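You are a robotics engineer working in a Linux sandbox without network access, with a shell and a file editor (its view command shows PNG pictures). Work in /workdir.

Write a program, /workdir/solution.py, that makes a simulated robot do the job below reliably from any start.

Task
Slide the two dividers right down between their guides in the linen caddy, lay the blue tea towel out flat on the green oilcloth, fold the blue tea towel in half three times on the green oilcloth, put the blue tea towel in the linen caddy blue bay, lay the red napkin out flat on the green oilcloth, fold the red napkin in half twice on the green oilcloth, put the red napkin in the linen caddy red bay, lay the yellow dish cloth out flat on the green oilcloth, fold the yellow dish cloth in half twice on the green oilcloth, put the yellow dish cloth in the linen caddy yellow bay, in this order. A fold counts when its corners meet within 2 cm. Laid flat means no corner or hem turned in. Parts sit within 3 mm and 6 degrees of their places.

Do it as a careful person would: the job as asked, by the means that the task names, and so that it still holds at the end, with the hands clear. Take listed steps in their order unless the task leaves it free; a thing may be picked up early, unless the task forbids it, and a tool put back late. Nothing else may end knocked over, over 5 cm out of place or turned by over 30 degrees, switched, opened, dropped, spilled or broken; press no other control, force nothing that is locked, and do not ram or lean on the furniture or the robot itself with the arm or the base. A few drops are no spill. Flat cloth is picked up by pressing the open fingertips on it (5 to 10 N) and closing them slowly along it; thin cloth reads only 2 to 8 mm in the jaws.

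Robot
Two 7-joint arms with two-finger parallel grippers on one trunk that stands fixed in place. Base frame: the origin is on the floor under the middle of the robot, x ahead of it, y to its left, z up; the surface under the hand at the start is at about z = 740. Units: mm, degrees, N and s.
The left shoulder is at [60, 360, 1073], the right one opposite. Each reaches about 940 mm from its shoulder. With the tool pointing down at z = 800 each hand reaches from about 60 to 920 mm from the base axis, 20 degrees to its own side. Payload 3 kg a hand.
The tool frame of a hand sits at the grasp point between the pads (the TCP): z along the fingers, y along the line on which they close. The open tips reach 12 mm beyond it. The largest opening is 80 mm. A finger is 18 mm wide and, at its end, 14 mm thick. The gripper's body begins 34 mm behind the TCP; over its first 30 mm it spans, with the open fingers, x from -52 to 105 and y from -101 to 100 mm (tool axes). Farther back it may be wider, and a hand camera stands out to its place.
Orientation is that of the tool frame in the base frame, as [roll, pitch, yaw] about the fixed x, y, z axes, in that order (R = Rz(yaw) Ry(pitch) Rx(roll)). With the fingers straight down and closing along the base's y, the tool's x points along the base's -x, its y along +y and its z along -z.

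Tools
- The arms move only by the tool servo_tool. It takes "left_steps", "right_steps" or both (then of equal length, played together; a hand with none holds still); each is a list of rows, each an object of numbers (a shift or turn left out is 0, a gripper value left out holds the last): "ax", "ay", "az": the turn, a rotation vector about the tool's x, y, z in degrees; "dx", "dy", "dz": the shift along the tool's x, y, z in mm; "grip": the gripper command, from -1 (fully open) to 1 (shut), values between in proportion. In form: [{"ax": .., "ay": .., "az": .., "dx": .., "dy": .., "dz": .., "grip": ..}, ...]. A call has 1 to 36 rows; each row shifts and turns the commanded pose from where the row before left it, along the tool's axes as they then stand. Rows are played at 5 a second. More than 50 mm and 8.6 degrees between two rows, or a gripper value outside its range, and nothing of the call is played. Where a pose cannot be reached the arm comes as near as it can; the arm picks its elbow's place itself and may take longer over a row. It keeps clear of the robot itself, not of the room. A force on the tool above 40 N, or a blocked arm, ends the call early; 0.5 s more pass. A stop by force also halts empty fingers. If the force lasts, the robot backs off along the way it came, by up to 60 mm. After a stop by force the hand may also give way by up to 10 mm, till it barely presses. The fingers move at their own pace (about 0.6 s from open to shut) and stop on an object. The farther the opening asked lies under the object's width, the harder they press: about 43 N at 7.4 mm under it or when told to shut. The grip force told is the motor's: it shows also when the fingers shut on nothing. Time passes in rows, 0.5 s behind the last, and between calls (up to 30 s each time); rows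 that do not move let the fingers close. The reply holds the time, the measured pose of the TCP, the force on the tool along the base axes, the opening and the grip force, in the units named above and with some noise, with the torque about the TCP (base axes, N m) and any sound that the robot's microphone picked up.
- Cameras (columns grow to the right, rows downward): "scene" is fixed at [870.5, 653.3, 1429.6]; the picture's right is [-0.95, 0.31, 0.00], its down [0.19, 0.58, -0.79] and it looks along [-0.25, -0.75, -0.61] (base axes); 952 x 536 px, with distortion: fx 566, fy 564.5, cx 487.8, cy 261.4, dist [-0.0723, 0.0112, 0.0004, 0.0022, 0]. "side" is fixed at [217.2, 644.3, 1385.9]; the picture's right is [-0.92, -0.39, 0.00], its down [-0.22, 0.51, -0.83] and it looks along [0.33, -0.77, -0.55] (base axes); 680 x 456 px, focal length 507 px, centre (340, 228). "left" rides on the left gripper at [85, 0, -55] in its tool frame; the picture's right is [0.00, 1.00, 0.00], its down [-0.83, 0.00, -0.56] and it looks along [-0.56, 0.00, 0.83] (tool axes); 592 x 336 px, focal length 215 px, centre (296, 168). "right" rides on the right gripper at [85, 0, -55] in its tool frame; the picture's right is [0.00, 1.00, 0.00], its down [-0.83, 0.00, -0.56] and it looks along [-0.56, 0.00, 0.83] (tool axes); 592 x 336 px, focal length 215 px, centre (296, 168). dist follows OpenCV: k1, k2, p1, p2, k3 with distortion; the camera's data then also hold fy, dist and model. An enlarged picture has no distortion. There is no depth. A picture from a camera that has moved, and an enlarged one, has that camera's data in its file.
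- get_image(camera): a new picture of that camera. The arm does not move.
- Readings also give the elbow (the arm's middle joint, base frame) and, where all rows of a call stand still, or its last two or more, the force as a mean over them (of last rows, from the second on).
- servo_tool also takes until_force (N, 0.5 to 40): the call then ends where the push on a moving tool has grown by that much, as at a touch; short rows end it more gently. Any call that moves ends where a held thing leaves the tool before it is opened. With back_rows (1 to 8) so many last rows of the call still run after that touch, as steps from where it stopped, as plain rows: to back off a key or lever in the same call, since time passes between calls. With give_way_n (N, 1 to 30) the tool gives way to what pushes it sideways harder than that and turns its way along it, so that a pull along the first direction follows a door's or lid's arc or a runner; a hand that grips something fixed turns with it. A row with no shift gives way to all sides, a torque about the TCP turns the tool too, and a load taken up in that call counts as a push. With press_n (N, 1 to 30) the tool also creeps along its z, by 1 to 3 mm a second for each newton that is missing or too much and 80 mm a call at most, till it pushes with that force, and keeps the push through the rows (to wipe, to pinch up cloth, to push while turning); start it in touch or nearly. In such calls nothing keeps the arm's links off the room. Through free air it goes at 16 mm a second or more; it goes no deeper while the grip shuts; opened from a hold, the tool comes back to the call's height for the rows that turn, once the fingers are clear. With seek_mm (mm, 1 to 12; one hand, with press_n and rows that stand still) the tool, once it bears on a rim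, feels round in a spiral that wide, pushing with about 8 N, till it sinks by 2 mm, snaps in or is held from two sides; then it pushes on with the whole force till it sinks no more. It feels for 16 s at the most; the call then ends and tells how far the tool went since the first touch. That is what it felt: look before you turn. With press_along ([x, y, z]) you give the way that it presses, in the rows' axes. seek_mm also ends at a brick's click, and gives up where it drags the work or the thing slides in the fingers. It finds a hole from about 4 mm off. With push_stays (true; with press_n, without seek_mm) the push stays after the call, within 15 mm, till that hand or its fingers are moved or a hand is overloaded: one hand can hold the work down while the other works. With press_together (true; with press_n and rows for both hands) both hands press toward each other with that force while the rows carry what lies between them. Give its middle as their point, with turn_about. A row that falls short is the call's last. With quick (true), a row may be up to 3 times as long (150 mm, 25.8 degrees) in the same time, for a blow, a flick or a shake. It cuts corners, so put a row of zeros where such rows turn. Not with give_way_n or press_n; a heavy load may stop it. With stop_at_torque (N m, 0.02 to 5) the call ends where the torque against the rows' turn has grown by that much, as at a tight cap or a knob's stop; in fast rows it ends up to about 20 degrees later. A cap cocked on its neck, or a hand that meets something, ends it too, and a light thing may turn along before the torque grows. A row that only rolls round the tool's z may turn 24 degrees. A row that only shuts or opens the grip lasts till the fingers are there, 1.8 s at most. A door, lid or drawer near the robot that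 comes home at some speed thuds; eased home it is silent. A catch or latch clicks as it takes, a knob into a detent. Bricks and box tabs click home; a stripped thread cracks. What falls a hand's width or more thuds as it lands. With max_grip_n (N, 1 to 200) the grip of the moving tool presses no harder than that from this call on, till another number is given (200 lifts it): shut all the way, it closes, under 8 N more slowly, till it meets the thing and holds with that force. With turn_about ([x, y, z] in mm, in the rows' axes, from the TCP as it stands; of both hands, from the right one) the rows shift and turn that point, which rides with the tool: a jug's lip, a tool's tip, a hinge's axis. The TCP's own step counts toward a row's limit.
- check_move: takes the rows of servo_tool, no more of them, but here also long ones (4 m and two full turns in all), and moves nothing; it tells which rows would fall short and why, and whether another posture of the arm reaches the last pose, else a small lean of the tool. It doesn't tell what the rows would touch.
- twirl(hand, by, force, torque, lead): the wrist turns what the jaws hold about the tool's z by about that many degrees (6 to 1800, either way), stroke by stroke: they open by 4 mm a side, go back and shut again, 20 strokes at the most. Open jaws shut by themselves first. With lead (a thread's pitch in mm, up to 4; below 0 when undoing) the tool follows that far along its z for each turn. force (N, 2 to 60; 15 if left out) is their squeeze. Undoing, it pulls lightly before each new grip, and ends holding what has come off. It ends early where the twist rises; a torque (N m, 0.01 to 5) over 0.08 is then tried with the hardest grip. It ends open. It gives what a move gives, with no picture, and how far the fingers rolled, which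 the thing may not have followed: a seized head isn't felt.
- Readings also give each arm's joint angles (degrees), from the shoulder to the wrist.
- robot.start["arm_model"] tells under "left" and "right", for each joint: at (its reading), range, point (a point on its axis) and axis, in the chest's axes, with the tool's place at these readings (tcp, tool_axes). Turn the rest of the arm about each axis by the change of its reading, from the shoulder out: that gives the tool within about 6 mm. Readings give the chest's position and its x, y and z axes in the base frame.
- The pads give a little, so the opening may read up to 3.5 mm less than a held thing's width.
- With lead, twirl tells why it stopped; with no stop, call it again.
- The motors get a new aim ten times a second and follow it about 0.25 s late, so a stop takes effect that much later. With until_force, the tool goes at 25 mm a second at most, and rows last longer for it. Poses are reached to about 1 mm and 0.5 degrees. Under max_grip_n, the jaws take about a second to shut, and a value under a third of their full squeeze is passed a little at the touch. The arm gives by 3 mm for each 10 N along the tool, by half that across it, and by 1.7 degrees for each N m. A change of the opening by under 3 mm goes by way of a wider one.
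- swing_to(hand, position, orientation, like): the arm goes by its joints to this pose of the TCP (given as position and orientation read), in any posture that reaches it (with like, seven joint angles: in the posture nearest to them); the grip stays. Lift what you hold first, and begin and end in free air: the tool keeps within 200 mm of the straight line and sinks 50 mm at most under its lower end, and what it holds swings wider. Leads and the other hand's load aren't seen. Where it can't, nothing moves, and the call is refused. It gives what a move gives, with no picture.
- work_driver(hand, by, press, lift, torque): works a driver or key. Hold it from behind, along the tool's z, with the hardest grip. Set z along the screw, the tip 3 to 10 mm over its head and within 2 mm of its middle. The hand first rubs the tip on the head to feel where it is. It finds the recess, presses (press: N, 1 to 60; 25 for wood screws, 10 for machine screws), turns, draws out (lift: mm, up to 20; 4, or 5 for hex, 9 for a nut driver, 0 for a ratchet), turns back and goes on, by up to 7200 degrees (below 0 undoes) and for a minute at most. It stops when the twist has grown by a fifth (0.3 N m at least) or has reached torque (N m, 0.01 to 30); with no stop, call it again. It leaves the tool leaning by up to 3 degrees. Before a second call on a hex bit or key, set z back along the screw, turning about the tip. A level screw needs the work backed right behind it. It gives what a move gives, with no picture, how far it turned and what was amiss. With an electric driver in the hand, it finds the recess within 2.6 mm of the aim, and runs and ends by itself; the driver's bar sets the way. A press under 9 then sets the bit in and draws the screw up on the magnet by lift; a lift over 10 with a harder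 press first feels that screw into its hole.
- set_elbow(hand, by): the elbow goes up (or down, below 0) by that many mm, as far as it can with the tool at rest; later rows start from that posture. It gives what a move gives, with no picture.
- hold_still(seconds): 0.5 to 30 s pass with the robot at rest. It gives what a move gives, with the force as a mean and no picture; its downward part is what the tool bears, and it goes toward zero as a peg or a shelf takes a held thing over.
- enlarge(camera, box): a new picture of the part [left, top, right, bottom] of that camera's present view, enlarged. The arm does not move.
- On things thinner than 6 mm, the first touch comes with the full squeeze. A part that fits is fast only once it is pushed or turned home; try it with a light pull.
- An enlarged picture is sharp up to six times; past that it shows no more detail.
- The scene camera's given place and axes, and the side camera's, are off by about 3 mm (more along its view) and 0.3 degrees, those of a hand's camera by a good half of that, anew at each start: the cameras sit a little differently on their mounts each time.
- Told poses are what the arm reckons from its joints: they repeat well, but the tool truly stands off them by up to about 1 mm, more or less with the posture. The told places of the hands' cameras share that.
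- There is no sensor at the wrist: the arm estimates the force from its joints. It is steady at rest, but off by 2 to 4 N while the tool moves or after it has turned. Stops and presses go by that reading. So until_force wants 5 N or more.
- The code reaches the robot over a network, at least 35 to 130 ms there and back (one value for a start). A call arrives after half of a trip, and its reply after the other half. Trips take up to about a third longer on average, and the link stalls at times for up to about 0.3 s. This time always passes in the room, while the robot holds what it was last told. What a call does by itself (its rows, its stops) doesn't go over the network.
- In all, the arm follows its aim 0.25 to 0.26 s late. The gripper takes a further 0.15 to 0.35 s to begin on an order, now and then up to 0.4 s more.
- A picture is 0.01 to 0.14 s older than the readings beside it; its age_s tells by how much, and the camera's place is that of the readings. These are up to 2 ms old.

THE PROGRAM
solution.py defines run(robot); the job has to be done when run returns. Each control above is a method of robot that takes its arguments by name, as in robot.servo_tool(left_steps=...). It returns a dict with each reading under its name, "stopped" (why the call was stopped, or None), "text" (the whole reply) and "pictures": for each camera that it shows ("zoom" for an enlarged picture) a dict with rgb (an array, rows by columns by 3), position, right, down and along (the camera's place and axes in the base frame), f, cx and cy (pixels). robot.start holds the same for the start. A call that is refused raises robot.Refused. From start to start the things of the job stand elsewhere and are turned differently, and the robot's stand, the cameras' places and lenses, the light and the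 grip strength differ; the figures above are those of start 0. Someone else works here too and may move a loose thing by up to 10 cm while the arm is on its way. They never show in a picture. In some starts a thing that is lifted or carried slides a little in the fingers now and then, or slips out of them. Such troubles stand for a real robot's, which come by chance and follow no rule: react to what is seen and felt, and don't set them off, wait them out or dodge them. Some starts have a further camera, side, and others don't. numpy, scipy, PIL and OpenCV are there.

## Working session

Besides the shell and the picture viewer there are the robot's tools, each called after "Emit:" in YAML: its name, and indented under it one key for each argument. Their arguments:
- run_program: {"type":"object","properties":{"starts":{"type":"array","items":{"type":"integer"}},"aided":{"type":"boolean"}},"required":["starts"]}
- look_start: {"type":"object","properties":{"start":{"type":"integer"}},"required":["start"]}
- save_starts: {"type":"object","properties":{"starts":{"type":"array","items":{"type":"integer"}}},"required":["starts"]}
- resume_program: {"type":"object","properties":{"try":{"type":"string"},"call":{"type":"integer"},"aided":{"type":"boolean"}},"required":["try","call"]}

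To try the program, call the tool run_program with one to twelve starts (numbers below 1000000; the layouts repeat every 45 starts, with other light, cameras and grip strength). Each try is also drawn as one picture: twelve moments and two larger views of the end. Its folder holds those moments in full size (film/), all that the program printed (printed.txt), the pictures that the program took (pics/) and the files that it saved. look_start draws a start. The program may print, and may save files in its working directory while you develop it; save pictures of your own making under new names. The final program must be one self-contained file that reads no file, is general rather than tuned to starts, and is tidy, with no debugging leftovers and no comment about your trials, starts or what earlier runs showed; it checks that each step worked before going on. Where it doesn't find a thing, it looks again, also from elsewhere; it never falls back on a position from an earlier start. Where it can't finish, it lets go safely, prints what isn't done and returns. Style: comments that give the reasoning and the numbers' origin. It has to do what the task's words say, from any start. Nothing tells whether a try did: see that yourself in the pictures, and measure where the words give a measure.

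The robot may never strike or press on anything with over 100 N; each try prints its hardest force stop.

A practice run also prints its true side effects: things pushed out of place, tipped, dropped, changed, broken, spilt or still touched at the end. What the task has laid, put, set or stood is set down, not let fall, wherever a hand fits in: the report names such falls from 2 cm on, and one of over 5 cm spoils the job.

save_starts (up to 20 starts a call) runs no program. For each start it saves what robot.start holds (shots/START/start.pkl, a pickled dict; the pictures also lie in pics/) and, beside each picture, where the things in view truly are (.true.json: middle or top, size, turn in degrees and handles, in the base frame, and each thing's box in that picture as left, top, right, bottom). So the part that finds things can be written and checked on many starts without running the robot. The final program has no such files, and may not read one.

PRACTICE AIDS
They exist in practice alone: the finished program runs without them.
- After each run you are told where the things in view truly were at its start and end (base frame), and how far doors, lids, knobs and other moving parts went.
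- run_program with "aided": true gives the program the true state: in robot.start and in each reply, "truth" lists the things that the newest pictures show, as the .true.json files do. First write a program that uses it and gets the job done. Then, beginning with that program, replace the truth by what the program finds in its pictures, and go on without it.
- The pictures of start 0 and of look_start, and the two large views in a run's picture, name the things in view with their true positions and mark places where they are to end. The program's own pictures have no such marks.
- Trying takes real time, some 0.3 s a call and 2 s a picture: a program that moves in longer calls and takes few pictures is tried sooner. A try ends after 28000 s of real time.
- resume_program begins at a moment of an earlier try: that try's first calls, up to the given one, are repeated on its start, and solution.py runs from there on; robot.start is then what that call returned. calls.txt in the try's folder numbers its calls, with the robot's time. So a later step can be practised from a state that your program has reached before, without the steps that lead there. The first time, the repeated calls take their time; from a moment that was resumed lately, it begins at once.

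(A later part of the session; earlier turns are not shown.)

View /workdir/runs/077_start200/film.png

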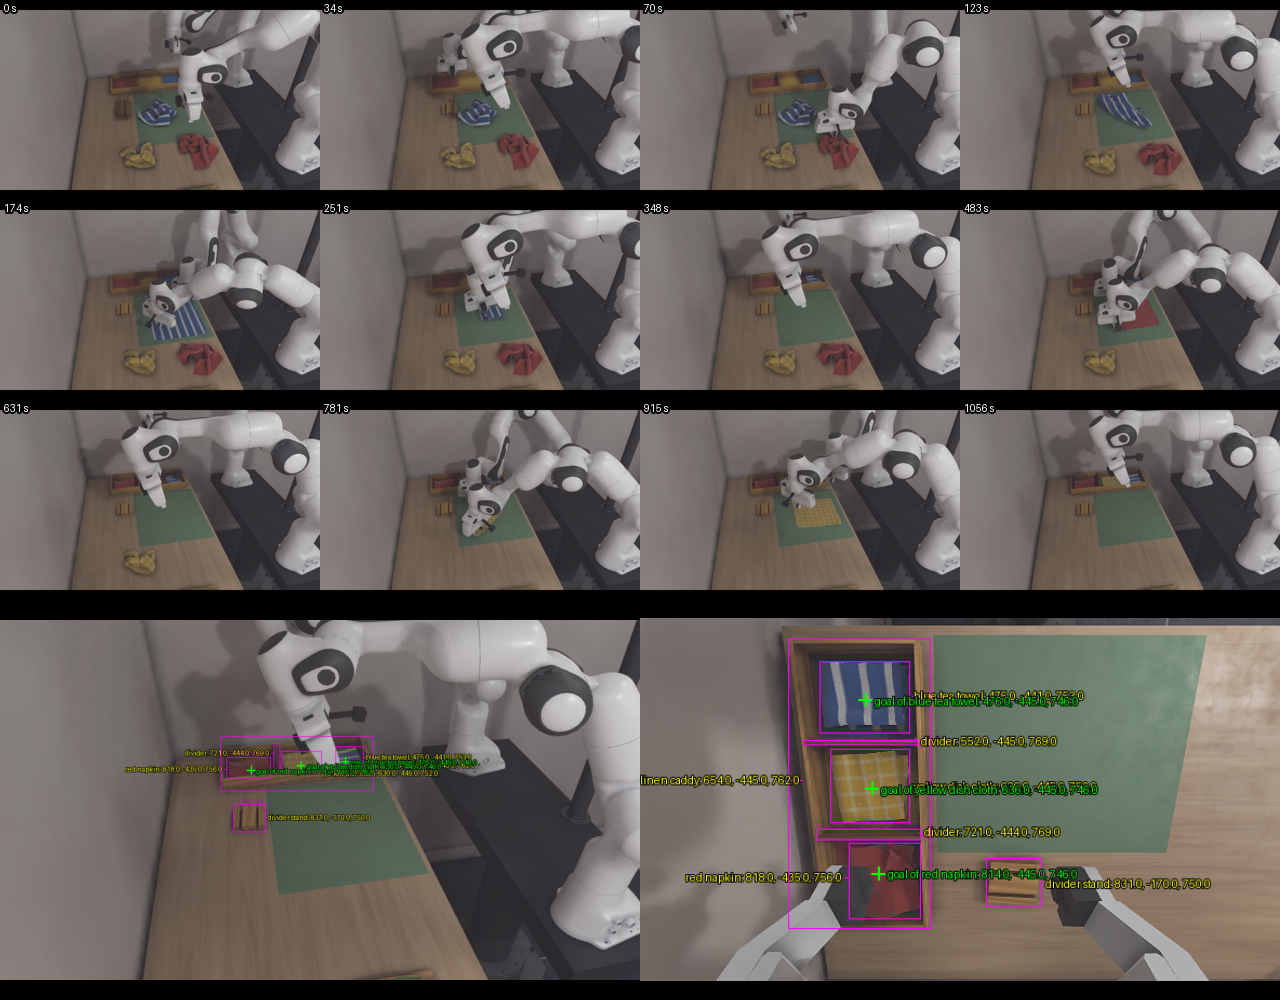

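```bash
cd /workdir; for k in 200 201 207 209 211; do echo "== $k"; cat runs/077_start$k/printed.txt | cut -c1-220 | head -40; done
```

```text
== 200
Both dividers are in.
The blue tea towel lies flat.
The blue tea towel is folded.
The blue tea towel is in its bay.
The red napkin lies flat.
The red napkin is folded.
The red napkin is in its bay.
The yellow dish cloth lies flat.
The yellow dish cloth is folded.
The yellow dish cloth is in its bay.
== 201
Both dividers are in.
The blue tea towel lies flat.
The blue tea towel is folded.
The blue tea towel is in its bay.
The red napkin lies flat.
The red napkin is folded.
The red napkin is in its bay.
Laying the yellow dish cloth out anew: the pinch missed.
The yellow dish cloth lies flat.
The yellow dish cloth is folded.
The yellow dish cloth is in its bay.
== 207
Both dividers are in.
The blue tea towel lies flat.
The blue tea towel is folded.
The blue tea towel is in its bay.
Laying the red napkin out anew: stopped in row 4 (right hand): the held thing left the tool; the commanded pose is now the measured one.
Laying the red napkin out anew: the cloth slipped out.
The red napkin lies flat.
The red napkin is folded.
The red napkin is in its bay.
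The yellow dish cloth lies flat.
The yellow dish cloth is folded.
The yellow dish cloth is in its bay.
== 209
Both dividers are in.
The blue tea towel lies flat.
The blue tea towel is folded.
The blue tea towel is in its bay.
The red napkin lies flat.
The red napkin is folded.
The red napkin is in its bay.
The yellow dish cloth lies flat.
The yellow dish cloth is folded.
The yellow dish cloth is in its bay.
== 211
Both dividers are in.
The blue tea towel lies flat.
The blue tea towel is folded.
The blue tea towel is in its bay.
Laying the red napkin out anew: the pinch missed.
Laying the red napkin out anew: the pinch missed.
Laying the red napkin out anew: the pinch missed.
Laying the red napkin out anew: the cloth slipped out.
Laying the red napkin out anew: the cloth slipped out.
Laying the red napkin out anew: the cloth slipped out.
The red napkin lies flat.
The red napkin is folded.
The red napkin is in its bay.
Laying the yellow dish cloth out anew: stopped in row 1 (right hand): the held thing left the tool; the commanded pose is now the measured one.
The yellow dish cloth lies flat.
The yellow dish cloth is folded.
The yellow dish cloth is in its bay.
```

```bash
cd /workdir; grep -n "^class \|^def \|    def " solution.py | sed -n 1,200p | cut -c1-130
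```

```text
33:class Trouble(Exception):
41:def vec(*values):
45:def unit(v):
49:def dist(a, b):
53:def heading(v):
57:def toward(angle):
61:def left_of(v):
65:def turned(v, angle):
70:def wrap(angle, about=0.0, period=360.0):
74:def at(xy, z):
78:def eased(share):
82:def tilt(lean):
87:class Stance:
91:    def __init__(self, spot, yaw=0.0, lean=(0.0, 0.0)):
97:    def of(spot, axes, about):
103:    def xy(self):
106:    def carry(self, points):
110:    def moved(self, shift):
113:    def drawn_back(self, distance):
116:    def level(self, z):
119:    def blend(self, other, share):
124:    def angle_to(self, other):
128:def each(stances, change):
152:def outward(hand, spot):
156:def wrist_of(hand, stance):
164:def span_of(hand, stance):
168:def roll_of(hand, stance):
173:def reaches(hand, stance, spare=0.0):
178:def eased_reach(hand, stance, most=30.0):
188:def balls_of(hand, stance):
199:def room_between(stances):
205:class Linkage:
209:    def __init__(self, start, hand):
213:    def posed(self, joints):
223:    def reach(self, joints, stance):
233:    def leeway(self, joints, track, wall):
243:class Arms:
248:    def __init__(self, robot):
254:    def call(self, tool, **arguments):
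263:    def stance(self, hand):
268:    def stances(self, hands=HANDS):
271:    def gap(self, hand):
274:    def loaded(self, hand):
278:    def play(self, tracks, gaps=None, **options):
302:    def follow(self, tracks, gaps=None, **options):
317:    def route(self, legs):
331:    def move(self, *goals, speed=500.0, gap=None):
334:    def trace(self, curve, seconds, gaps=None):
344:    def glide(self, goal, seconds):
349:    def feel(self, hand, goal, force, speed=25.0):
354:    def grip(self, hands, gaps, **options):
358:    def swing(self, hand, joints):
363:    def mind_wall(self, track):
383:    def raise_elbow(self, hand, inward=0.0):
402:class Picture:
405:    def __init__(self, data):
413:    def slopes(self, points):
417:    def pixels(self, points):
428:    def on_level(self, pixels, z):
433:    def silhouette(self, corners):
438:    def sample(self, points):
451:def block(middle, half, yaw=0.0, pitch=0.0, roll=0.0):
457:def hand_camera(stance):
464:def viewpoint(xy, height, yaw=0.0, pitch=23.0):
471:class Grid:
474:    def __init__(self, centre, half, cell=1.0):
480:    def points(self, z):
483:    def corners(self, z):
486:    def cells(self, xy):
489:    def read(self, raster, xy):
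494:    def outline(self, mask):
501:def tint(colours):
507:def disc(radius):
511:def opened(mask, radius):
515:def closed(mask, radius):
519:def grown(mask, radius):
523:def largest(mask):
540:def evenly(ring):
549:def line_through(points):
556:def straight_run(points):
565:def vertices_of(ring):
585:def inward(vertex):
590:def squareness(vertex):
605:def tip_hold(vertex):
609:def hem_hold(ring, vertex, edge, way, along=13.0):
615:def pairs_of(ring, vertices, cloth, last_holds):
658:class Frame:
662:    def __init__(self, ring):
682:    def missing(self, points):
687:    def along(self, side, shares):
691:    def dent(self, side):
698:    def skew(self):
719:def in_bay(bay, xy, margin=0.0):
724:def green(tints):
729:def dyed(tints, on_green):
738:def painted(tints):
745:class Sight:
749:    def __init__(self, grid, mask, views, others, barred):
756:    def parallax(self, corners):
766:    def room(self, points):
770:class Bench:
775:    def __init__(self, robot):
784:    def overlook(self, flaw):
791:    def zoom(self, hand, points):
800:    def find_oilcloth(self):
834:    def view_caddy(self, place, height):
837:    def find_bays(self, colours=("blue", "yellow", "red")):
874:    def slots(self):
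881:    def in_caddy(self, xy, margin=0.0):
885:    def caddy_edge(self):
889:    def lookout(self, hand):
895:    def aside(self, hand):
899:    def withdraw(self):
923:    def see(self, cloth, hands=HANDS, centre=None, height=TABLE + 2.0):
947:    def look(self, cloth):
951:    def astray_in_caddy(self, cloth):
962:    def floor_under(self, points):
967:    def fits(self, hand, stance):
980:def plate_scores(picture, likeness, xy, yaw):
989:    def seen(lengths, heights, shift=0.0):
999:def woodiness(picture, white, on_green=False):
1010:def plates_in(picture, white, allowed):
1032:def stray_in(pictures, evidence):
1035:    def sums(pose):
1039:    def cost(pose):
1066:def edge_at(picture, points, way, reach):
1079:def stripe_at(picture, start, end, across, width, reach):
1086:class Fitter:
1095:    def __init__(self, bench):
1103:    def go(self, *stances, **options):
1106:    def holding(self, hand="right"):
1109:    def plates_near(self, xy, half, allowed):
1115:    def spare(self, count):
1129:    def astride(self, plate, offset=OFFSET):
1132:    def reach_for(self, plate, offset=OFFSET):
1145:    def draw_near(self, plates):
1163:    def take(self, plate, back):
1176:    def fetch(self, count):
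1194:    def lifting(self, hand="right"):
1200:    def aim(self, slot):
1234:    def midpoint(near, far, end, half):
1239:    def slide_in(self, goal):
1246:    def seated(self, slot):
1259:    def insert(self, slot):
1274:    def evidence(self, picture):
1295:    def find_stray(self, last_seen):
1316:    def retrieve(self, last_seen):
1337:    def nudge(self, pose):
1348:    def pass_over(self, middle, axis):
1363:    def free_hands(self):
1385:    def fit_both(self):
1413:def inner_way(stance, sense):
1417:def skimming(stance, gap, clearance):
1428:def facing(span, z, back=0.0):
1435:class Pincher:
1439:    def __init__(self, bench):
1443:    def grasps(self, hand, hold, sight, thickness=LAYER):
1461:    def bear_down(self, touching, gap, press):
1474:    def work_jaws(self, hands, start, gaps, draw=0.0):
1483:    def close(self, grasps, jaws, press):
1491:    def undo(self, hands, jaws):
1498:    def stroke(self, hand, start, stance, sense, reach, thickness=LAYER):
1510:    def holding(self, hand):
1513:    def make_room(self, cloth, sight):
1532:    def approach(self, grasps, jaws):
1539:    def pinch(self, grasps, press=10):
1559:    def trail(self, cloth, hand, jaws):
1574:    def let_go(self, cloth):
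1588:    def abreast(self, yaws, x, z, width, lean=0.0):
1601:    def leaning_back(self, place, least):
1610:    def over_edge(self, place, top, skim, hanging, least):
1618:    def swoop(self, stances, jaws):
1628:    def wheeled(start, goal, share):
1643:class Spreader(Pincher):
1647:    def __init__(self, bench):
1654:    def drape(self, cloth, sight, hands=HANDS, noise=0.2):
1679:    def hanging_yaws(stances):
1689:    def workable(self, grasps):
1701:    def choose(self, pairs, sight, noise):
1724:    def spread(self, cloth, pair, grasps, open_wide):
1734:        def hanging_length():
1758:        def placed(x, z):
1784:    def drag(self, hands, span, *goals):
1793:        def touching(centre, line, splay):
1810:    def draw_in(self, sight):
1828:    def wipe(self, frame, flap):
1838:    def rotate(self, frame, sense, quarters):
1851:    def centre(self, frame):
1860:    def brush(self, sight, strokes):
1870:    def flaws(cloth, frame):
1891:    def side_pairs(cloth, frame, last_holds):
1913:    def crimp(self, sight, corner, way):
1927:    def mend(self, cloth, sight, frame, flaws, tried):
1930:        def due(step, most):
1967:    def lay_flat(self, cloth):
2025:    def fetch(self, cloth):
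2046:    def rescue(self, cloth):
2074:class Folder(Pincher):
2088:    def __init__(self, bench):
2094:    def crease(self, frame, sides, jaws):
```

```bash
cd /workdir; ls runs/077_start200/pics | grep -v json | wc -l; ls runs/077_start200/pics | grep -v json | tail -70 | tr '\n' ' '; echo; head -5 runs/077_start200/calls.txt | cut -c1-200; wc -l runs/077_start200/calls.txt; ls runs/077_start200/film
```

```text
130
281_zoom.png 282_zoom.png 303_zoom.png 304_zoom.png 320_zoom.png 321_zoom.png 338_zoom.png 339_zoom.png 351_zoom.png 352_zoom.png 364_zoom.png 365_zoom.png 372_zoom.png 373_zoom.png 385_zoom.png 386_zoom.png 388_zoom.png 390_zoom.png 391_zoom.png 398_zoom.png 399_zoom.png 408_zoom.png 416_zoom.png 419_zoom.png 420_zoom.png 423_zoom.png 427_zoom.png 440_zoom.png 441_zoom.png 461_zoom.png 462_zoom.png 477_zoom.png 478_zoom.png 494_zoom.png 495_zoom.png 511_zoom.png 512_zoom.png 529_zoom.png 530_zoom.png 554_zoom.png 555_zoom.png 564_zoom.png 565_zoom.png 575_zoom.png 576_zoom.png 581_zoom.png 582_zoom.png 587_zoom.png 588_zoom.png 593_zoom.png 594_zoom.png 600_zoom.png 601_zoom.png 607_zoom.png 608_zoom.png 613_zoom.png 614_zoom.png 626_zoom.png 627_zoom.png 633_zoom.png 634_zoom.png 644_zoom.png 645_zoom.png 647_zoom.png 649_zoom.png 650_zoom.png 658_zoom.png 659_zoom.png 667_zoom.png 675_zoom.png 
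1 2.0 s servo_tool
2 2.1 s enlarge
3 2.2 s enlarge
4 3.5 s servo_tool
5 3.6 s enlarge
619 runs/077_start200/calls.txt
00_0s.png
01_34s.png
02_70s.png
03_123s.png
04_174s.png
05_251s.png
06_348s.png
07_483s.png
08_631s.png
09_781s.png
10_915s.png
11_1056s.png
```

```bash
cd /workdir; sed -n 2066,2396p solution.py
```

```text
            except Trouble:
                self.let_go(cloth)


# ---------------------------------------------------------------------------------------------
# Folding, and putting away
# ---------------------------------------------------------------------------------------------

class Folder(Pincher):
    """The first fold is made by pinching its crease and lifting till the halves hang side by side:
    so they come out even by themselves. Such a pinch loses the lower layers of a folded cloth, so
    for the last fold one end is slid over the table's edge, clamped flat and turned like a page."""

    # Hems stand out over the table's edge by about a pad's length; from 24 mm on, they droop.
    OVERHANG = 19.0
    # The jaws read less than this if they have missed some of 2, 4 or 8 layers.
    LEAST = {2: 1.9, 4: 2.8, 8: 4.6}
    # A turned page is let go so far before its place: what the jaws held, and its bend round them.
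    SHORT = {"blue": 37.0, "red": 39.0, "yellow": 38.0}
    # How far from its corners a bundle is held: a third of its side keeps them together, and it hangs straight.
    INSET = {"blue": 52.0, "red": 48.0, "yellow": 46.0}

    def __init__(self, bench):
        super().__init__(bench)
        self.over_caddy = False             # whether a mishap may have left the cloth in there

    # ----- the first fold

    def crease(self, frame, sides, jaws):
        """The best way to pinch the line from the middle of one of these sides to the opposite one.
        Upright fingers slip least, so they lean only as far as the wrists need room."""
        found = []
        for side, splay in itertools.product(sides, (-12, -7, 0, 4, 7, 10, 14)):
            ends = [frame.along(k, [0.5])[0] - frame.normals[k] * 17 for k in (side, (side + 2) % 4)]
            for left, right in (ends, ends[::-1]):
                span = Span((left + right) / 2, wrap(heading(left - right), 90), dist(left, right), splay)
                stances = each(facing(span, TOUCH), lambda stance: skimming(stance, jaws, LAYER))
                room = room_between(stances)
                if room > 5 and all(self.bench.fits(hand, stance) for hand, stance in stances.items()):
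                    found.append((min(room, 12) - 0.7 * abs(splay) - 0.05 * abs(span.line - 90), span, stances))
        if not found:
            raise Trouble("the crease is out of reach")
        return max(found, key=lambda way: way[0])[1:]

    def take_up(self, stances, jaws):
        grasps = each(stances, lambda stance: Grasp(stance, jaws, 0, 0))
        self.swoop(stances, jaws)
        self.close(grasps, jaws, 10)
        if not all(map(self.holding, stances)):
            self.undo(grasps, jaws)
            return False
        return True

    def draw_on(self, span, hanging, end):
        """Lifts what the hands hold, lowers its hems behind the table's edge and trails it on
        till its middle lies at `end`."""
        top = TOUCH + hanging + 22
        self.arms.glide(facing(span, top), 0.8 + hanging / 200)
        square = span._replace(line=90.0)
        legs = self.over_edge(lambda x, z, back: facing(square._replace(centre=vec(x, end[1])), z, back), top, TOUCH + 34, hanging, 18)
        brink, back = vec(self.bench.table_edge - 28, end[1]), -legs.pop(0)[0]["right"].lean[0]
        self.arms.trace(lambda share: facing(span._replace(centre=span.centre + (brink - span.centre) * share,
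                                                           line=span.line + (90 - span.line) * share), top, back * share),
                        1.5 + abs(90 - span.line) / 60)
        legs.append((facing(square._replace(centre=end + (hanging / 2, 0)), TOUCH + 18, 18), 130))
        self.arms.follow(self.arms.route(legs))
        if not all(map(self.holding, HANDS)):
            raise Trouble("the cloth slipped out")

    def halve(self, cloth, frame):
        """Halves the cloth's length, and leaves it with its hems on the near side. For a cloth that
        takes three folds, the crease that is still held is then carried back onto the hems."""
        jaws = 46
        sides = [k for k in (FAR, LEFT) if frame.lengths[k] > 0.85 * cloth.length]
        span, stances = self.crease(frame, sides, jaws)
        if not self.take_up(stances, jaws):
            return False
        hanging, middle = cloth.length / 2 - (jaws / 2 - 5), self.bench.middle - (10, 0)
        self.draw_on(span, hanging, middle)
        if cloth.folds == 3:
            self.carry_over(HANDS, vec(middle[0] - hanging / 2 + 24, 0), 2)
        else:
            self.arms.grip(HANDS, [60])
            self.arms.move(each(self.arms.stances(), lambda stance: stance.moved(UP * 60)), speed=150)
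        return True

    # ----- the last fold

    @staticmethod
    def tipped(hand, tips, pitch, splay=0.0):
        """A hand with the middle between its finger tips here, its jaws along x and its camera outward."""
        return Stance(tips, -90 * SIDE[hand], (pitch, splay)).drawn_back(12)

    def at_brink(self, y, x, z, gap=80.0):
        """The right hand with its lower finger tip x and z from the table's edge. At a steeper pitch
        than 21 degrees, its body would meet the plate on which the arms stand."""
        rise = toward(21) * gap / 2
        return self.tipped("right", vec(self.bench.table_edge + x + rise[0], y, TABLE + z + rise[1]), 21)

    def lane(self, y, aside):
        """The least y, from this one on, for the middle of a stack that is to be clamped so far `aside`
        from it: close to its own shoulder, the right arm cannot fold up far enough."""
        while span_of("right", self.at_brink(y + aside, -25, -13).drawn_back(25)) < FOLDED - 10:
            y += 5
        return y

    def slide(self, frame, goal, turn, layers):
        """Presses both finger tips on the stack, turns it and takes its middle to the goal; all layers
        follow. The ends of a strip lag least if the tips stand wide apart along it."""
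        strip = frame.lengths.max() > 1.7 * frame.lengths.min()
        jaws = 80.0 if strip else min(80.0, frame.lengths.min() - 42)
        easy = heading(outward("right", frame.centre)) + 35 - turn / 2
        yaw = wrap(heading(frame.normals[frame.lengths.argmin()]) + 90, easy, 180 if strip else 90)

        def touching(share):
            stance = Stance(at(frame.centre + (goal - frame.centre) * share, TOUCH), yaw + turn * share)
            return skimming(eased_reach("right", stance), jaws, 0.75 * layers * LAYER)

        start = touching(0)
        self.arms.follow(self.arms.route([({"right": start.moved(UP * 90), "left": self.bench.aside("left")}, 550),
                                          ({"right": start.moved(UP * 30)}, 300), ({"right": start}, 80)]), jaws)
        self.bear_down({"right": start}, jaws, 7)
        depth = UP * (self.arms.stance("right").spot[2] - start.spot[2] - GIVE * 7)
        shares = eased(np.linspace(0, 1, 4 + int(max(abs(turn) / 12, dist(goal, frame.centre) / 28)))[1:])
        self.arms.follow({"right": [touching(share).moved(depth) for share in np.r_[shares, 1]]}, jaws)

    def present(self, cloth, sight, side, inset, layers, overhang):
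        """Brings one side of the stack out over the table's edge. Returns that side's length, the y of a
        hold that is `inset` from its left corner, and the way from there to the opposite side."""
        # A limp stack lags behind the turning fingers by up to 10 degrees, so it is looked at and turned again.
        for turns_left in (2, 1, 0):
            frame = Frame(sight.ring)
            across = frame.along((side + 2) % 4, [0.5])[0] - frame.along(side, [0.5])[0]
            # The longer sides tell its direction best.
            turn = wrap(-heading(across * np.linalg.norm(across) - frame.normals[side] * frame.lengths[side] ** 2), 30)
            if abs(turn) < 4 or not turns_left:
                break
            # It turns where its corners sweep clear of the table's edge, the stand and the other cloths.
            pivot = vec(self.bench.middle[0] - 30, self.lane(self.bench.middle[1] - 5, frame.lengths[side] / 2 - inset))
            self.slide(frame, pivot, turn, layers)
            sight, side = self.bring_in(cloth), NEAR
        share = inset / frame.lengths[NEAR]
        hold = frame.along(NEAR, [share])[0]
        hold -= frame.normals[NEAR] * min(frame.missing([hold])[0], 8)
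        shift = vec(self.bench.table_edge - overhang - hold[0], self.lane(hold[1], 0) - hold[1])
        self.slide(frame, frame.centre + shift, 0, layers)
        reach = frame.along(FAR, [1 - share])[0] - hold
        return frame.lengths[NEAR], hold[1] + shift[1], reach

    def clamp(self, y, layers, overhang):
        """The lower finger goes down beside the table's edge and lifts the overhanging hems on its
        pad; then the upper one comes down on them. Nothing buckles, so no layer shifts."""
        high, entry = 6 + layers, self.at_brink(y, -overhang - 6, -13)
        legs = [(self.arms.stance("right").moved(UP * 45), 200), (eased_reach("right", entry.drawn_back(60), 10), 400),
                (entry.drawn_back(25), 120), (entry, 100)]
        legs += [(self.at_brink(y, x, z), 40) for x, z in ((9 - overhang, -13), (-5, 1), (0, high))]
        self.arms.follow(self.arms.route([({"right": stance}, speed) for stance, speed in legs]), 80)
        gaps = [66, 54, 42, 30, 20, 10, 0, 0, 0]
        self.arms.follow({"right": [self.at_brink(y, 0, high, gap + 8) for gap in gaps]}, gaps)
        if self.arms.gap("right") > self.LEAST[layers]:
            return True
        self.arms.grip(["right"], [60])
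        self.arms.move({"right": self.arms.stance("right").moved(vec(-15, 0, 45))}, speed=150)
        return False

    def carry_over(self, hands, landing, layers):
        """Carries the held end over to the other one, on a way flatter than a circle so that the lower
        half stays down. `landing` is the x at which the finger tips let go, and their shift in y."""
        held = self.arms.stances(hands)
        tips = each(held, lambda stance: stance.carry([0, 0, 12]))
        shift = at(landing, TABLE + 14 + 2 * layers * LAYER) - tips["right"] * (1, 0, 1)
        way = np.sign(shift[0])

        def turning(share):
            arc = shift * (1 - math.cos(math.pi * share)) / 2 + UP * 0.35 * np.linalg.norm(shift) * math.sin(math.pi * share)
            pitch = np.interp(share, (0, 0.6, 1), (held["right"].lean[0], 15 * way, -12 * way))
            return {hand: eased_reach(hand, self.tipped(hand, tips[hand] + arc, pitch, held[hand].lean[1])) for hand in hands}

        self.arms.trace(turning, 2.6)
        if not all(map(self.holding, hands)):
            raise Trouble("the cloth slipped out")
        # The leading finger gives way, and the other sweeps the end down.
        sweep = ((6, 1), (14, 3), (22, 4), (26, 4), (40, 2), (54, 2), (58, 30), (58, 60))
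        self.arms.follow({hand: [eased_reach(hand, self.arms.stance(hand).moved(vec(way * x, 0, z))) for x, z in sweep] for hand in hands},
                         [14, 30, 44, 50, 50, 50, 50, 50])

    def turn_page(self, cloth, sight, side, layers, overhang):
        """Corners farther than 110 mm from the hold flop over, and loose ones much sooner; so the
        hand holds 42 mm from those."""
        _, y, reach = self.present(cloth, sight, side, 42, layers, overhang)
        if not self.clamp(y, layers, overhang):
            return False
        self.carry_over(["right"], reach + (self.bench.table_edge - overhang - self.SHORT[cloth.colour], 2), layers)
        return True

    def bring_in(self, cloth):
        """Slides a stack that stands out over the table's edge back to where all of it is seen."""
        sight = self.bench.look(cloth)
        if sight and sight.ring[:, 0].min() < self.bench.table_edge + 7:
            start = skimming(eased_reach("left", Stance(at(sight.grid.xy[sight.mask].mean(0), TOUCH), -90)), 50, LAYER)
            self.arms.move({"left": start.moved(UP * 90), "right": self.bench.aside("right")}, {"left": start.moved(UP * 35)}, gap=50)
            self.arms.feel("left", start, 6)
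            self.arms.glide({"left": self.arms.stance("left").moved(vec(70, 0, -1.5))}, 1.0)
            sight = self.bench.look(cloth)
        if sight is None:
            raise Trouble(f"the {cloth.name} was lost from sight")
        return sight

    def fold(self, cloth, sight):
        """Makes all folds, and returns the sight of the bundle, which has its corners at the far left.
        A layer that has landed askew makes the outline larger than it should be, or wider at one end."""
        layers = 2 ** (cloth.folds - 1)
        for last, side in ((False, None), (True, RIGHT)):
            for miss in range(3):
                done = (self.turn_page(cloth, sight, side, layers, self.OVERHANG + 2 * miss) if last
                        else self.halve(cloth, Frame(sight.ring)))
                sight, side = self.bring_in(cloth), NEAR
                if done:
                    break
            size = vec(cloth.length / layers, cloth.width / 2) if last else vec(cloth.width, cloth.length / layers)
            excess = Frame(sight.ring).lengths - np.tile(size, 2)
            if last:
                # The corners at the far left stand up, which lengthens that side by some 20 mm.
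                askew = (excess > (20, 38, 20, 20)).any() or excess[FAR] - excess[NEAR] > 11
            else:
                askew = (excess > ((14, 9, 14, 9) if layers == 2 else (16, 14, 16, 14))).any()
            flaw = f"a fold of the {cloth.name} came out uneven"
            if not 0.8 < sight.area / size.prod() < 1.28 or askew and not self.bench.overlook(flaw):
                raise Trouble(flaw)
        return sight

    # ----- putting away

    def lay_in(self, cloth, length, aside):
        """Sets the hanging bundle's crease down at the far end of its bay, and lays the rest back from
        there. The hand holds it so far `aside` from its middle."""
        bay, way, room = self.bench.bays[cloth.colour]
        first = min(room / 2 - 4, length / 2 + 20)
        last, low = first - length + 38, FLOOR + 24 + 2 ** cloth.folds
        high, top = self.bench.HIGH_EDGE + length + 10, FLOOR + length - 12

        def placed(along, z):
            return eased_reach("right", Stance(at(bay + way * along + left_of(way) * aside, z + 12), 90))

        self.arms.glide({"right": eased_reach("right", Stance(at(self.arms.stance("right").xy + (95, 0), high + 12), 90))}, 1.6)
        # The bundle ends 68 mm over the table, so that the left camera sees it some 80 mm farther
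        # right than it is. Layers that the clamp has missed hang lower and show farther left.
        hem = self.arms.stance("right").spot[1] + self.INSET[cloth.colour]
        sight = self.bench.see(cloth, ["left"])
        if sight and sight.ring[:, 1].max() > hem - 50:
            raise Trouble("the bundle fell open")
        self.over_caddy = True
        self.arms.glide({"right": placed(first - 15, high + 10)}, 2.0)
        # The hanging bundle is 35 to 45 mm thick; it goes to the bay's end only below the rim.
        for along, z in ((first - 15, top + 32), (first, top + 8)):
            self.arms.glide({"right": placed(along, z)}, 0.6)

        def laying(share):
            cos, sin = toward(90 * share)
            return {"right": placed(first + (last - first) * sin, low + (top - low) * cos * (1 - 0.6 * sin * cos))}

        self.arms.trace(laying, 1.8)
        if not self.holding("right"):
            raise Trouble("the cloth slipped out")
        # The finger on the upper layers must not push them back as it opens.
        sweep = ((4, 0), (9, 0), (13, 0), (16, 0), (19, 4), (19, 20), (25, 45), (25, 80))
        self.arms.follow({"right": [placed(last - x, low + z) for x, z in sweep]}, [14, 24, 30, 30, 30, 30, 30, 30])

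    def stow(self, cloth, sight):
        """Takes the bundle by its hems, close to the corners so as to keep those together, and lays it in its bay."""
        layers, side, inset = 2 ** cloth.folds, LEFT, self.INSET[cloth.colour]
        for miss in range(3):
            # The outline is that of the upper layers, which lean out over the lowest ones.
            overhang = self.OVERHANG + {4: 2, 8: 11}[layers] + 3 * miss
            width, y, reach = self.present(cloth, sight, side, inset, layers, overhang)
            if self.clamp(y, layers, overhang):
                self.lay_in(cloth, reach[0], width / 2 - inset)
                astray = self.bench.astray_in_caddy(cloth)[1].sum()
                # A neat bundle may stand out over the paint by a strip of 10 by 150 mm.
                if astray > 2500:
                    raise Trouble(f"the {cloth.name} hangs out of its bay")
                return
            sight, side = self.bring_in(cloth), NEAR
        raise Trouble(f"the {cloth.name} could not be taken by all its layers")


# ---------------------------------------------------------------------------------------------
# The job
# ---------------------------------------------------------------------------------------------

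def put_away(bench, cloth):
    """Lays one cloth flat, folds it and stows it; whatever spoils a fold starts it over. One pass takes
    some 400 s. After three times that, a small flaw no longer holds up the rest of the job."""
    spreader = Spreader(bench)
    bench.patient_till = bench.arms.state["time_s"] + 1200
    for _ in range(7):
        sight, folder = spreader.lay_flat(cloth), Folder(bench)
        print(f"The {cloth.name} lies flat.")
        try:
            folder.fold(cloth, sight)
            print(f"The {cloth.name} is folded.")
            bench.find_bays([cloth.colour])
            folder.stow(cloth, folder.bring_in(cloth))
            print(f"The {cloth.name} is in its bay.")
            return
        except MISHAPS as trouble:
            print(f"Starting the {cloth.name} over: {trouble}.")
            folder.let_go(cloth)
            if folder.over_caddy:
                spreader.rescue(cloth)
    raise Trouble(f"the {cloth.name} could not be folded neatly")


def run(robot):
    bench = Bench(robot)
    undone = ["fitting the dividers"] + [f"folding and stowing the {cloth.name}" for cloth in CLOTHS]
    try:
        bench.find_oilcloth()
        bench.arms.move({"left": bench.aside("left")})
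        bench.find_bays()
        Fitter(bench).fit_both()
        print("Both dividers are in.")
        for cloth in CLOTHS:
            undone.pop(0)
            put_away(bench, cloth)
    except MISHAPS as trouble:
        print(f"Giving up: {trouble}. Not done: {', '.join(undone)}.")
    # Every step sets down what it holds before it gives up, so the hands only have to go clear.
    if bench.bays:
        with contextlib.suppress(Trouble):
            bench.withdraw()
```

```bash
cd /workdir; sed -n 1,32p solution.py; sed -n 1405,1640p solution.py
```

```text
"""Fits the linen caddy's two dividers, then lays out, folds and stows the three cloths.

Everything is found with the two hand cameras, and each step is checked before the next begins:
  Fitter    takes the dividers from their stand and slides them down between their guides;
  Spreader  trails, hangs and strokes a cloth till its outline is the whole rectangle;
  Folder    folds it, and lays the bundle in the bay that has its colour.
A cloth that slips, or whose fold comes out askew, is laid out again. Lengths are in mm and angles
in degrees, in the base frame; "near" is toward the robot.
"""

import contextlib
import itertools
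import math
from collections import namedtuple

import cv2
import numpy as np
from scipy import ndimage, optimize
from scipy.spatial.transform import Rotation

HANDS = ("left", "right")
OTHER = {"left": "right", "right": "left"}
SIDE = {"left": 1.0, "right": -1.0}         # the sign of y on each hand's own side
UP = np.array([0.0, 0.0, 1.0])

TABLE = 740.0                               # height of the table top, as given
TOUCH = TABLE + 12.0                        # height of the TCP with the finger tips on the table
FLOOR = TABLE + 6.0                         # of the caddy, and of the slots in the dividers' stand
GIVE = 0.3                                  # mm that an arm gives for each newton along the tool
LAYER = 2.0                                 # what one layer of cloth reads in the jaws


# Taking hold of cloth, and letting go of it
# ---------------------------------------------------------------------------------------------

# stance: with the open tips just over the cloth; jaws: their opening; sense: +1 or -1 for the
# side, across the yaw, of the finger that is on the cloth's inner side.
Grasp = namedtuple("Grasp", "stance jaws sense cost")


def inner_way(stance, sense):
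    return sense * left_of(toward(stance.yaw))


def skimming(stance, gap, clearance):
    """The stance at the height where its lowest finger tip clears the table by so much."""
    tips = stance.carry([[x, y, 12] for x in (-7, 7) for y in (-gap / 2 - 11, gap / 2 + 11)])
    return stance.moved(UP * (TABLE + clearance - tips[:, 2].min()))


# Where both hands work on one line: the middle between them, the heading from the right hand to the
# left one, their distance, and how far their fingers lean toward each other.
Span = namedtuple("Span", "centre line width splay")


def facing(span, z, back=0.0):
    """Both hands on a line, their cameras outward; the fingers lean `back` across it."""
    way = toward(span.line)
    return {hand: Stance(at(span.centre + SIDE[hand] * way * span.width / 2, z), span.line - 180 * (hand == "left"),
                         back * left_of(way) - SIDE[hand] * way * span.splay) for hand in HANDS}


class Pincher:
    """A pinch draws the cloth between the finger tips up into a loop. Cloth keeps a sharp crease,
    so the loop is undone as it was made, by pressing the tips down and opening them."""

    def __init__(self, bench):
        self.bench, self.arms = bench, bench.arms
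        self.senses = {"left": 1, "right": -1}      # of each hand's last grasp

    def grasps(self, hand, hold, sight, thickness=LAYER):
        """The ways in which a hand can pinch a hold, the easiest first."""
        easy = heading(outward(hand, hold.xy)) - SIDE[hand] * 35
        found = []
        for off in (0, 20, -20, 40, -40, 60, -60):
            way = turned(hold.inward, off)
            centre = hold.xy + hold.inward * (hold.tail + hold.jaws / 2)
            if abs(off) > hold.slack or sight.room(centre + np.outer((-1, 0, 1), way * (hold.jaws / 2 + 7))) < 13:
                continue
            for sense in (1, -1):
                yaw = wrap(heading(way) - 90 * sense, easy)
                for pitch in (0, 10, -10, 20, -20):
                    stance = skimming(Stance(at(centre, TOUCH), yaw, pitch * toward(yaw)), hold.jaws, thickness)
                    if self.bench.fits(hand, stance) and self.bench.fits(hand, stance.moved(way * hold.jaws / 2)):
                        found.append(Grasp(stance, hold.jaws, sense, abs(off) / 25 + abs(yaw - easy) / 90 + abs(pitch) / 12))
                        break
        return sorted(found, key=lambda grasp: grasp.cost)

    def bear_down(self, touching, gap, press):
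        """Presses at these stances, and leaves the hands' aim there. The arms give like springs,
        so their lag behind the aim tells the force; the joints' own estimate of it, and with that
        the tool's press mode, is erratic where a forearm stands upright."""
        aims = each(touching, lambda stance: stance.moved(-UP * GIVE * press))
        now = self.arms.stances(aims)
        stopped = self.arms.play({hand: [now[hand].blend(aim, share) for share in (0.3, 0.48, 0.64, 0.8, 1)]
                                  for hand, aim in aims.items()}, gap)
        now = self.arms.stances(aims)
        lacking = {hand: GIVE * press - (0.0 if stopped else now[hand].spot[2] - aims[hand].spot[2]) for hand in aims}
        if max(map(abs, lacking.values())) > 0.3 * GIVE * press:
            self.arms.play({hand: [now[hand].moved(-UP * lacking[hand] * share) for share in (0.5, 1)] for hand in aims}, gap)

    def work_jaws(self, hands, start, gaps, draw=0.0):
        """Changes the opening from `start` through `gaps` while pressing. The hands shift so that
        the inner fingers stand still, or else go outward by `draw` in all; if those moved inward,
        two hands would pull the cloth out of each other's jaws."""
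        now = self.arms.stances(hands)
        shifts = (start - np.array(gaps)) / 2 - np.linspace(0, draw, len(gaps))
        return self.arms.play({hand: [now[hand].moved(inner_way(now[hand], self.senses[hand]) * shift) for shift in shifts]
                               for hand in hands}, gaps)

    def close(self, grasps, jaws, press):
        """Closes slowly at first, while the cloth begins to buckle."""
        self.bear_down(each(grasps, lambda grasp: grasp.stance), jaws, press)
        self.senses.update(each(grasps, lambda grasp: grasp.sense))
        stopped = self.work_jaws(grasps, jaws, jaws * vec(0.92, 0.84, 0.76, 0.68, 0.59, 0.5, 0.39, 0.25, 0, 0))
        if stopped:
            self.arms.grip(grasps, [0, 0])

    def undo(self, hands, jaws):
        """Eases the jaws, presses and opens them, which draws the loops out flat, and rises."""
        self.arms.move(each(self.arms.stances(hands), lambda stance: skimming(stance, 0, 11)), speed=80)
        self.bear_down(each(self.arms.stances(hands), lambda stance: skimming(stance, 8, LAYER)), 8, 9)
        self.work_jaws(hands, 8, np.interp(range(8), (-1, 5), (8, jaws)), 10)
        self.arms.move(each(self.arms.stances(hands), lambda stance: stance.moved(UP * 25)), speed=120, gap=jaws)

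    def stroke(self, hand, start, stance, sense, reach, thickness=LAYER):
        """One finger pins the cloth behind `start`. The other, which a lean of 3.5 degrees keeps just
        clear of it, opens outward by `reach` and lays down what stands up or is turned in."""
        inner = inner_way(stance, sense)
        shut = skimming(Stance(at(start + 14 * inner, TOUCH), stance.yaw, stance.lean - 3.5 * inner), 0, thickness)
        over = {hand: eased_reach(hand, shut.level(self.bench.CRUISE - 30)), OTHER[hand]: self.bench.aside(OTHER[hand])}
        self.arms.follow(self.arms.route([(over, 550), ({hand: shut.moved(UP * 25)}, 300), ({hand: shut.moved(UP * 3)}, 100)]), 0)
        self.bear_down({hand: shut}, 0, 6)
        self.senses[hand] = sense
        self.work_jaws([hand], 0, np.r_[np.linspace(0, reach, int(reach / 7) + 2)[1:], reach, reach])
        self.arms.move({hand: eased_reach(hand, self.arms.stance(hand).moved(UP * 60))}, speed=250)

    def holding(self, hand):
        return 0.9 < self.arms.gap(hand) < 25

    def make_room(self, cloth, sight):
        """If another cloth reaches into the room that this one and the fingers need, the shut left
        fingers press on its tip and slide it off to the left. Tells whether that was needed."""
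        limit = self.bench.middle[1] + cloth.length / 2 + 26
        x, y = (sight.others - self.bench.middle).T
        others = sight.others[(sight.others[:, 1] < limit) & (y > 0) & (np.abs(x) < self.bench.half[0] - 20)]
        if len(others) < 60:
            return False
        lowest = others[others[:, 1].argmin()]
        # Pressed on its very tip, a heap would only be rolled up there.
        tip = sight.others[np.linalg.norm(sight.others - lowest, axis=1) < 55].mean(0)
        tip = sight.others[np.linalg.norm(sight.others - tip, axis=1).argmin()]
        stance = Stance(at(tip, TOUCH), -90)
        self.arms.move({"right": self.bench.aside("right")}, {"left": stance.level(self.bench.CRUISE)}, {"left": stance.moved(UP * 25)}, gap=0)
        self.arms.feel("left", stance.moved(-UP * 3), 5)
        pressing = self.arms.stance("left").moved(-UP * 1.0)
        self.arms.move({"left": pressing.moved(vec(0, limit + 30 - lowest[1]))}, speed=120)
        return True

    def approach(self, grasps, jaws):
        """The last stretch slants outward, so that a hem that stands up is laid out and not in."""
        low = each(grasps, lambda grasp: grasp.stance.moved(UP * 4))
        near = each(grasps, lambda grasp: grasp.stance.moved(at(inner_way(grasp.stance, grasp.sense) * 10, 26)))
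        over = {hand: eased_reach(hand, stance.level(self.bench.CRUISE)) for hand, stance in near.items()}
        self.arms.follow(self.arms.route([(over, 550), (near, 350), (low, 80)]), jaws)

    def pinch(self, grasps, press=10):
        """Takes hold, and returns the opening that it began with. Shut on nothing, the jaws read
        0; at 6 mm or more, the cloth stands edgewise between them and will not bear a pull."""
        jaws = max(grasp.jaws for grasp in grasps.values())
        self.approach(grasps, jaws)
        self.close(grasps, jaws, press)
        jammed = [hand for hand in grasps if self.arms.gap(hand) > 6]
        if jammed:
            self.arms.follow({hand: [self.arms.stance(hand).moved(UP * 5)] * 4 for hand in jammed})
        again = {hand: grasp._replace(stance=grasp.stance.moved(inner_way(grasp.stance, grasp.sense) * 6))
                 for hand, grasp in grasps.items() if not self.holding(hand)}
        if again:
            self.arms.move(each(self.arms.stances(again), lambda stance: stance.moved(UP * 25)), speed=150)
            self.arms.follow(self.arms.route([(each(again, lambda grasp: grasp.stance.moved(UP * rise)), 120)
                                              for rise in (25, 25, 25, 4)]), jaws + 10)
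            self.close(again, jaws + 10, press + 2)
        if not all(map(self.holding, grasps)):
            raise Trouble("the pinch missed")
        return jaws

    def trail(self, cloth, hand, jaws):
        """Lifts the cloth by the one hand that holds it and trails it across the oilcloth."""
        drop = 0.9 * math.hypot(cloth.length, cloth.width) - 25
        start = self.bench.middle + (90, SIDE[hand] * 175)
        end = self.bench.middle + (-70, -SIDE[hand] * 105)
        yaw = wrap(heading(start - end) - 90 * self.senses[hand], heading(outward(hand, end)) - SIDE[hand] * 35)
        yaw = heading(outward(hand, end)) + SIDE[hand] * np.clip(roll_of(hand, Stance(at(end, TOUCH), yaw)), -150, 75)
        # It goes straight up if the arm can, so as not to brush other things.
        now = self.arms.stance(hand)
        ways = [eased_reach(hand, now.moved((start - now.xy) * share).level(TABLE + 0.9 * drop), 20) for share in (0, 0.25, 0.5, 0.75, 1)]
        self.arms.glide({hand: next((up for up in ways if FOLDED + 20 < span_of(hand, up) < STRETCHED), ways[-1])}, 1.4)
        for spot, seconds in ((at(start, TABLE + drop), 1.6), (at(end, TOUCH + 25), 2.2)):
            self.arms.glide({hand: eased_reach(hand, Stance(spot, yaw), 20)}, seconds)
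        self.undo([hand], jaws)

    def let_go(self, cloth):
        """Ends a move that went wrong: what a hand still holds aloft is laid on the oilcloth first."""
        for hand in 2 * HANDS:
            if self.holding(hand) and self.arms.stance(hand).spot[2] > TOUCH + 20:
                with contextlib.suppress(Trouble):
                    other = OTHER[hand]
                    self.arms.grip([other], [JAWS])
                    clear = self.arms.stance(other).moved(vec(0, SIDE[other] * 30, 50))
                    self.arms.move({other: eased_reach(other, clear)}, {other: self.bench.aside(other)})
                    self.trail(cloth, hand, JAWS)
        self.arms.grip(HANDS, [JAWS])

    # ----- both hands side by side

    def abreast(self, yaws, x, z, width, lean=0.0):
        """Both hands side by side over the oilcloth, their cameras outward. Next to the caddy
        the right hand leans, which lifts its camera over the rim."""
        stances = {}
        for hand in HANDS:
            # Right of the oilcloth is the caddy; on its left the other cloths may reach onto it.
            y = self.bench.middle[1] - 8 + SIDE[hand] * width / 2
            aslant = -12.0 * np.clip((self.bench.caddy_edge + 135 - y) / 15, 0, 1)
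            stances[hand] = Stance(vec(x, y, z), yaws[hand], (lean, aslant))
            if span_of(hand, stances[hand]) > STRETCHED - 12:
                stances[hand] = eased_reach(hand, stances[hand])
        return stances

    def leaning_back(self, place, least):
        """Near the robot the fingers have to lean back, and the hands' bodies then hang lower.
        place(degrees) gives the stances; they are raised as far as the table and the caddy ask."""
        spare = np.interp(place(0)["right"].spot[2], (TOUCH + 40, TOUCH + 150), (10, 60))
        back = next((back for back in range(least, 44, 3) if span_of("right", place(back)["right"]) > FOLDED + spare), 44)
        rim = np.vstack([stance.carry(HAND_RIM) for stance in place(back).values()])
        rise = max(0.0, (self.bench.floor_under(rim) - rim[:, 2]).max())
        return each(place(back), lambda stance: stance.moved(UP * rise))

    def over_edge(self, place, top, skim, hanging, least):
        """The legs that lower a hanging hem behind the table's near edge and draw it over that:
        set down from above, a curled corner would be tucked under, but so it arrives level and is
        stroked open. place(x, z, degrees) gives the stances."""
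        return [(self.leaning_back(lambda back: place(self.bench.table_edge + x, z, back), least), 220)
                for x, z in ((-28, top), (-28, top - 55), (20, max(skim + 10, top - 130)),
                             (max(70, hanging / 2), skim), (hanging + 17, skim))]

    def swoop(self, stances, jaws):
        """Brings both hands from their lookouts to just over these stances on one line."""
        middle = (stances["left"].xy + stances["right"].xy) / 2
        wide = each(stances, lambda stance: stance.moved(unit(stance.xy - middle) * 40).level(self.bench.CRUISE + 40))
        start = self.arms.stances()
        self.arms.trace(lambda share: self.wheeled(start, wide, share), 1.6, jaws)
        self.arms.follow(self.arms.route([(each(stances, lambda stance: stance.moved(UP * rise)), speed)
                                          for rise, speed in ((26, 300), (4, 80))]), jaws)

    @staticmethod
    def wheeled(start, goal, share):
        """Between two places of both hands, turning about their middle so that they keep apart."""
        stances = {hand: start[hand].blend(goal[hand], share) for hand in HANDS}
        old, new = (ends["left"].xy - ends["right"].xy for ends in (start, goal))
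        line = toward(heading(old) + wrap(heading(new) - heading(old)) * share)
        line *= np.interp(share, (0, 1), (np.linalg.norm(old), np.linalg.norm(new)))
        middle = (stances["left"].xy + stances["right"].xy) / 2
        return {hand: eased_reach(hand, stance.moved(middle + SIDE[hand] * line / 2 - stance.xy))
                for hand, stance in stances.items()}


# ---------------------------------------------------------------------------------------------
# Laying a cloth out flat
```

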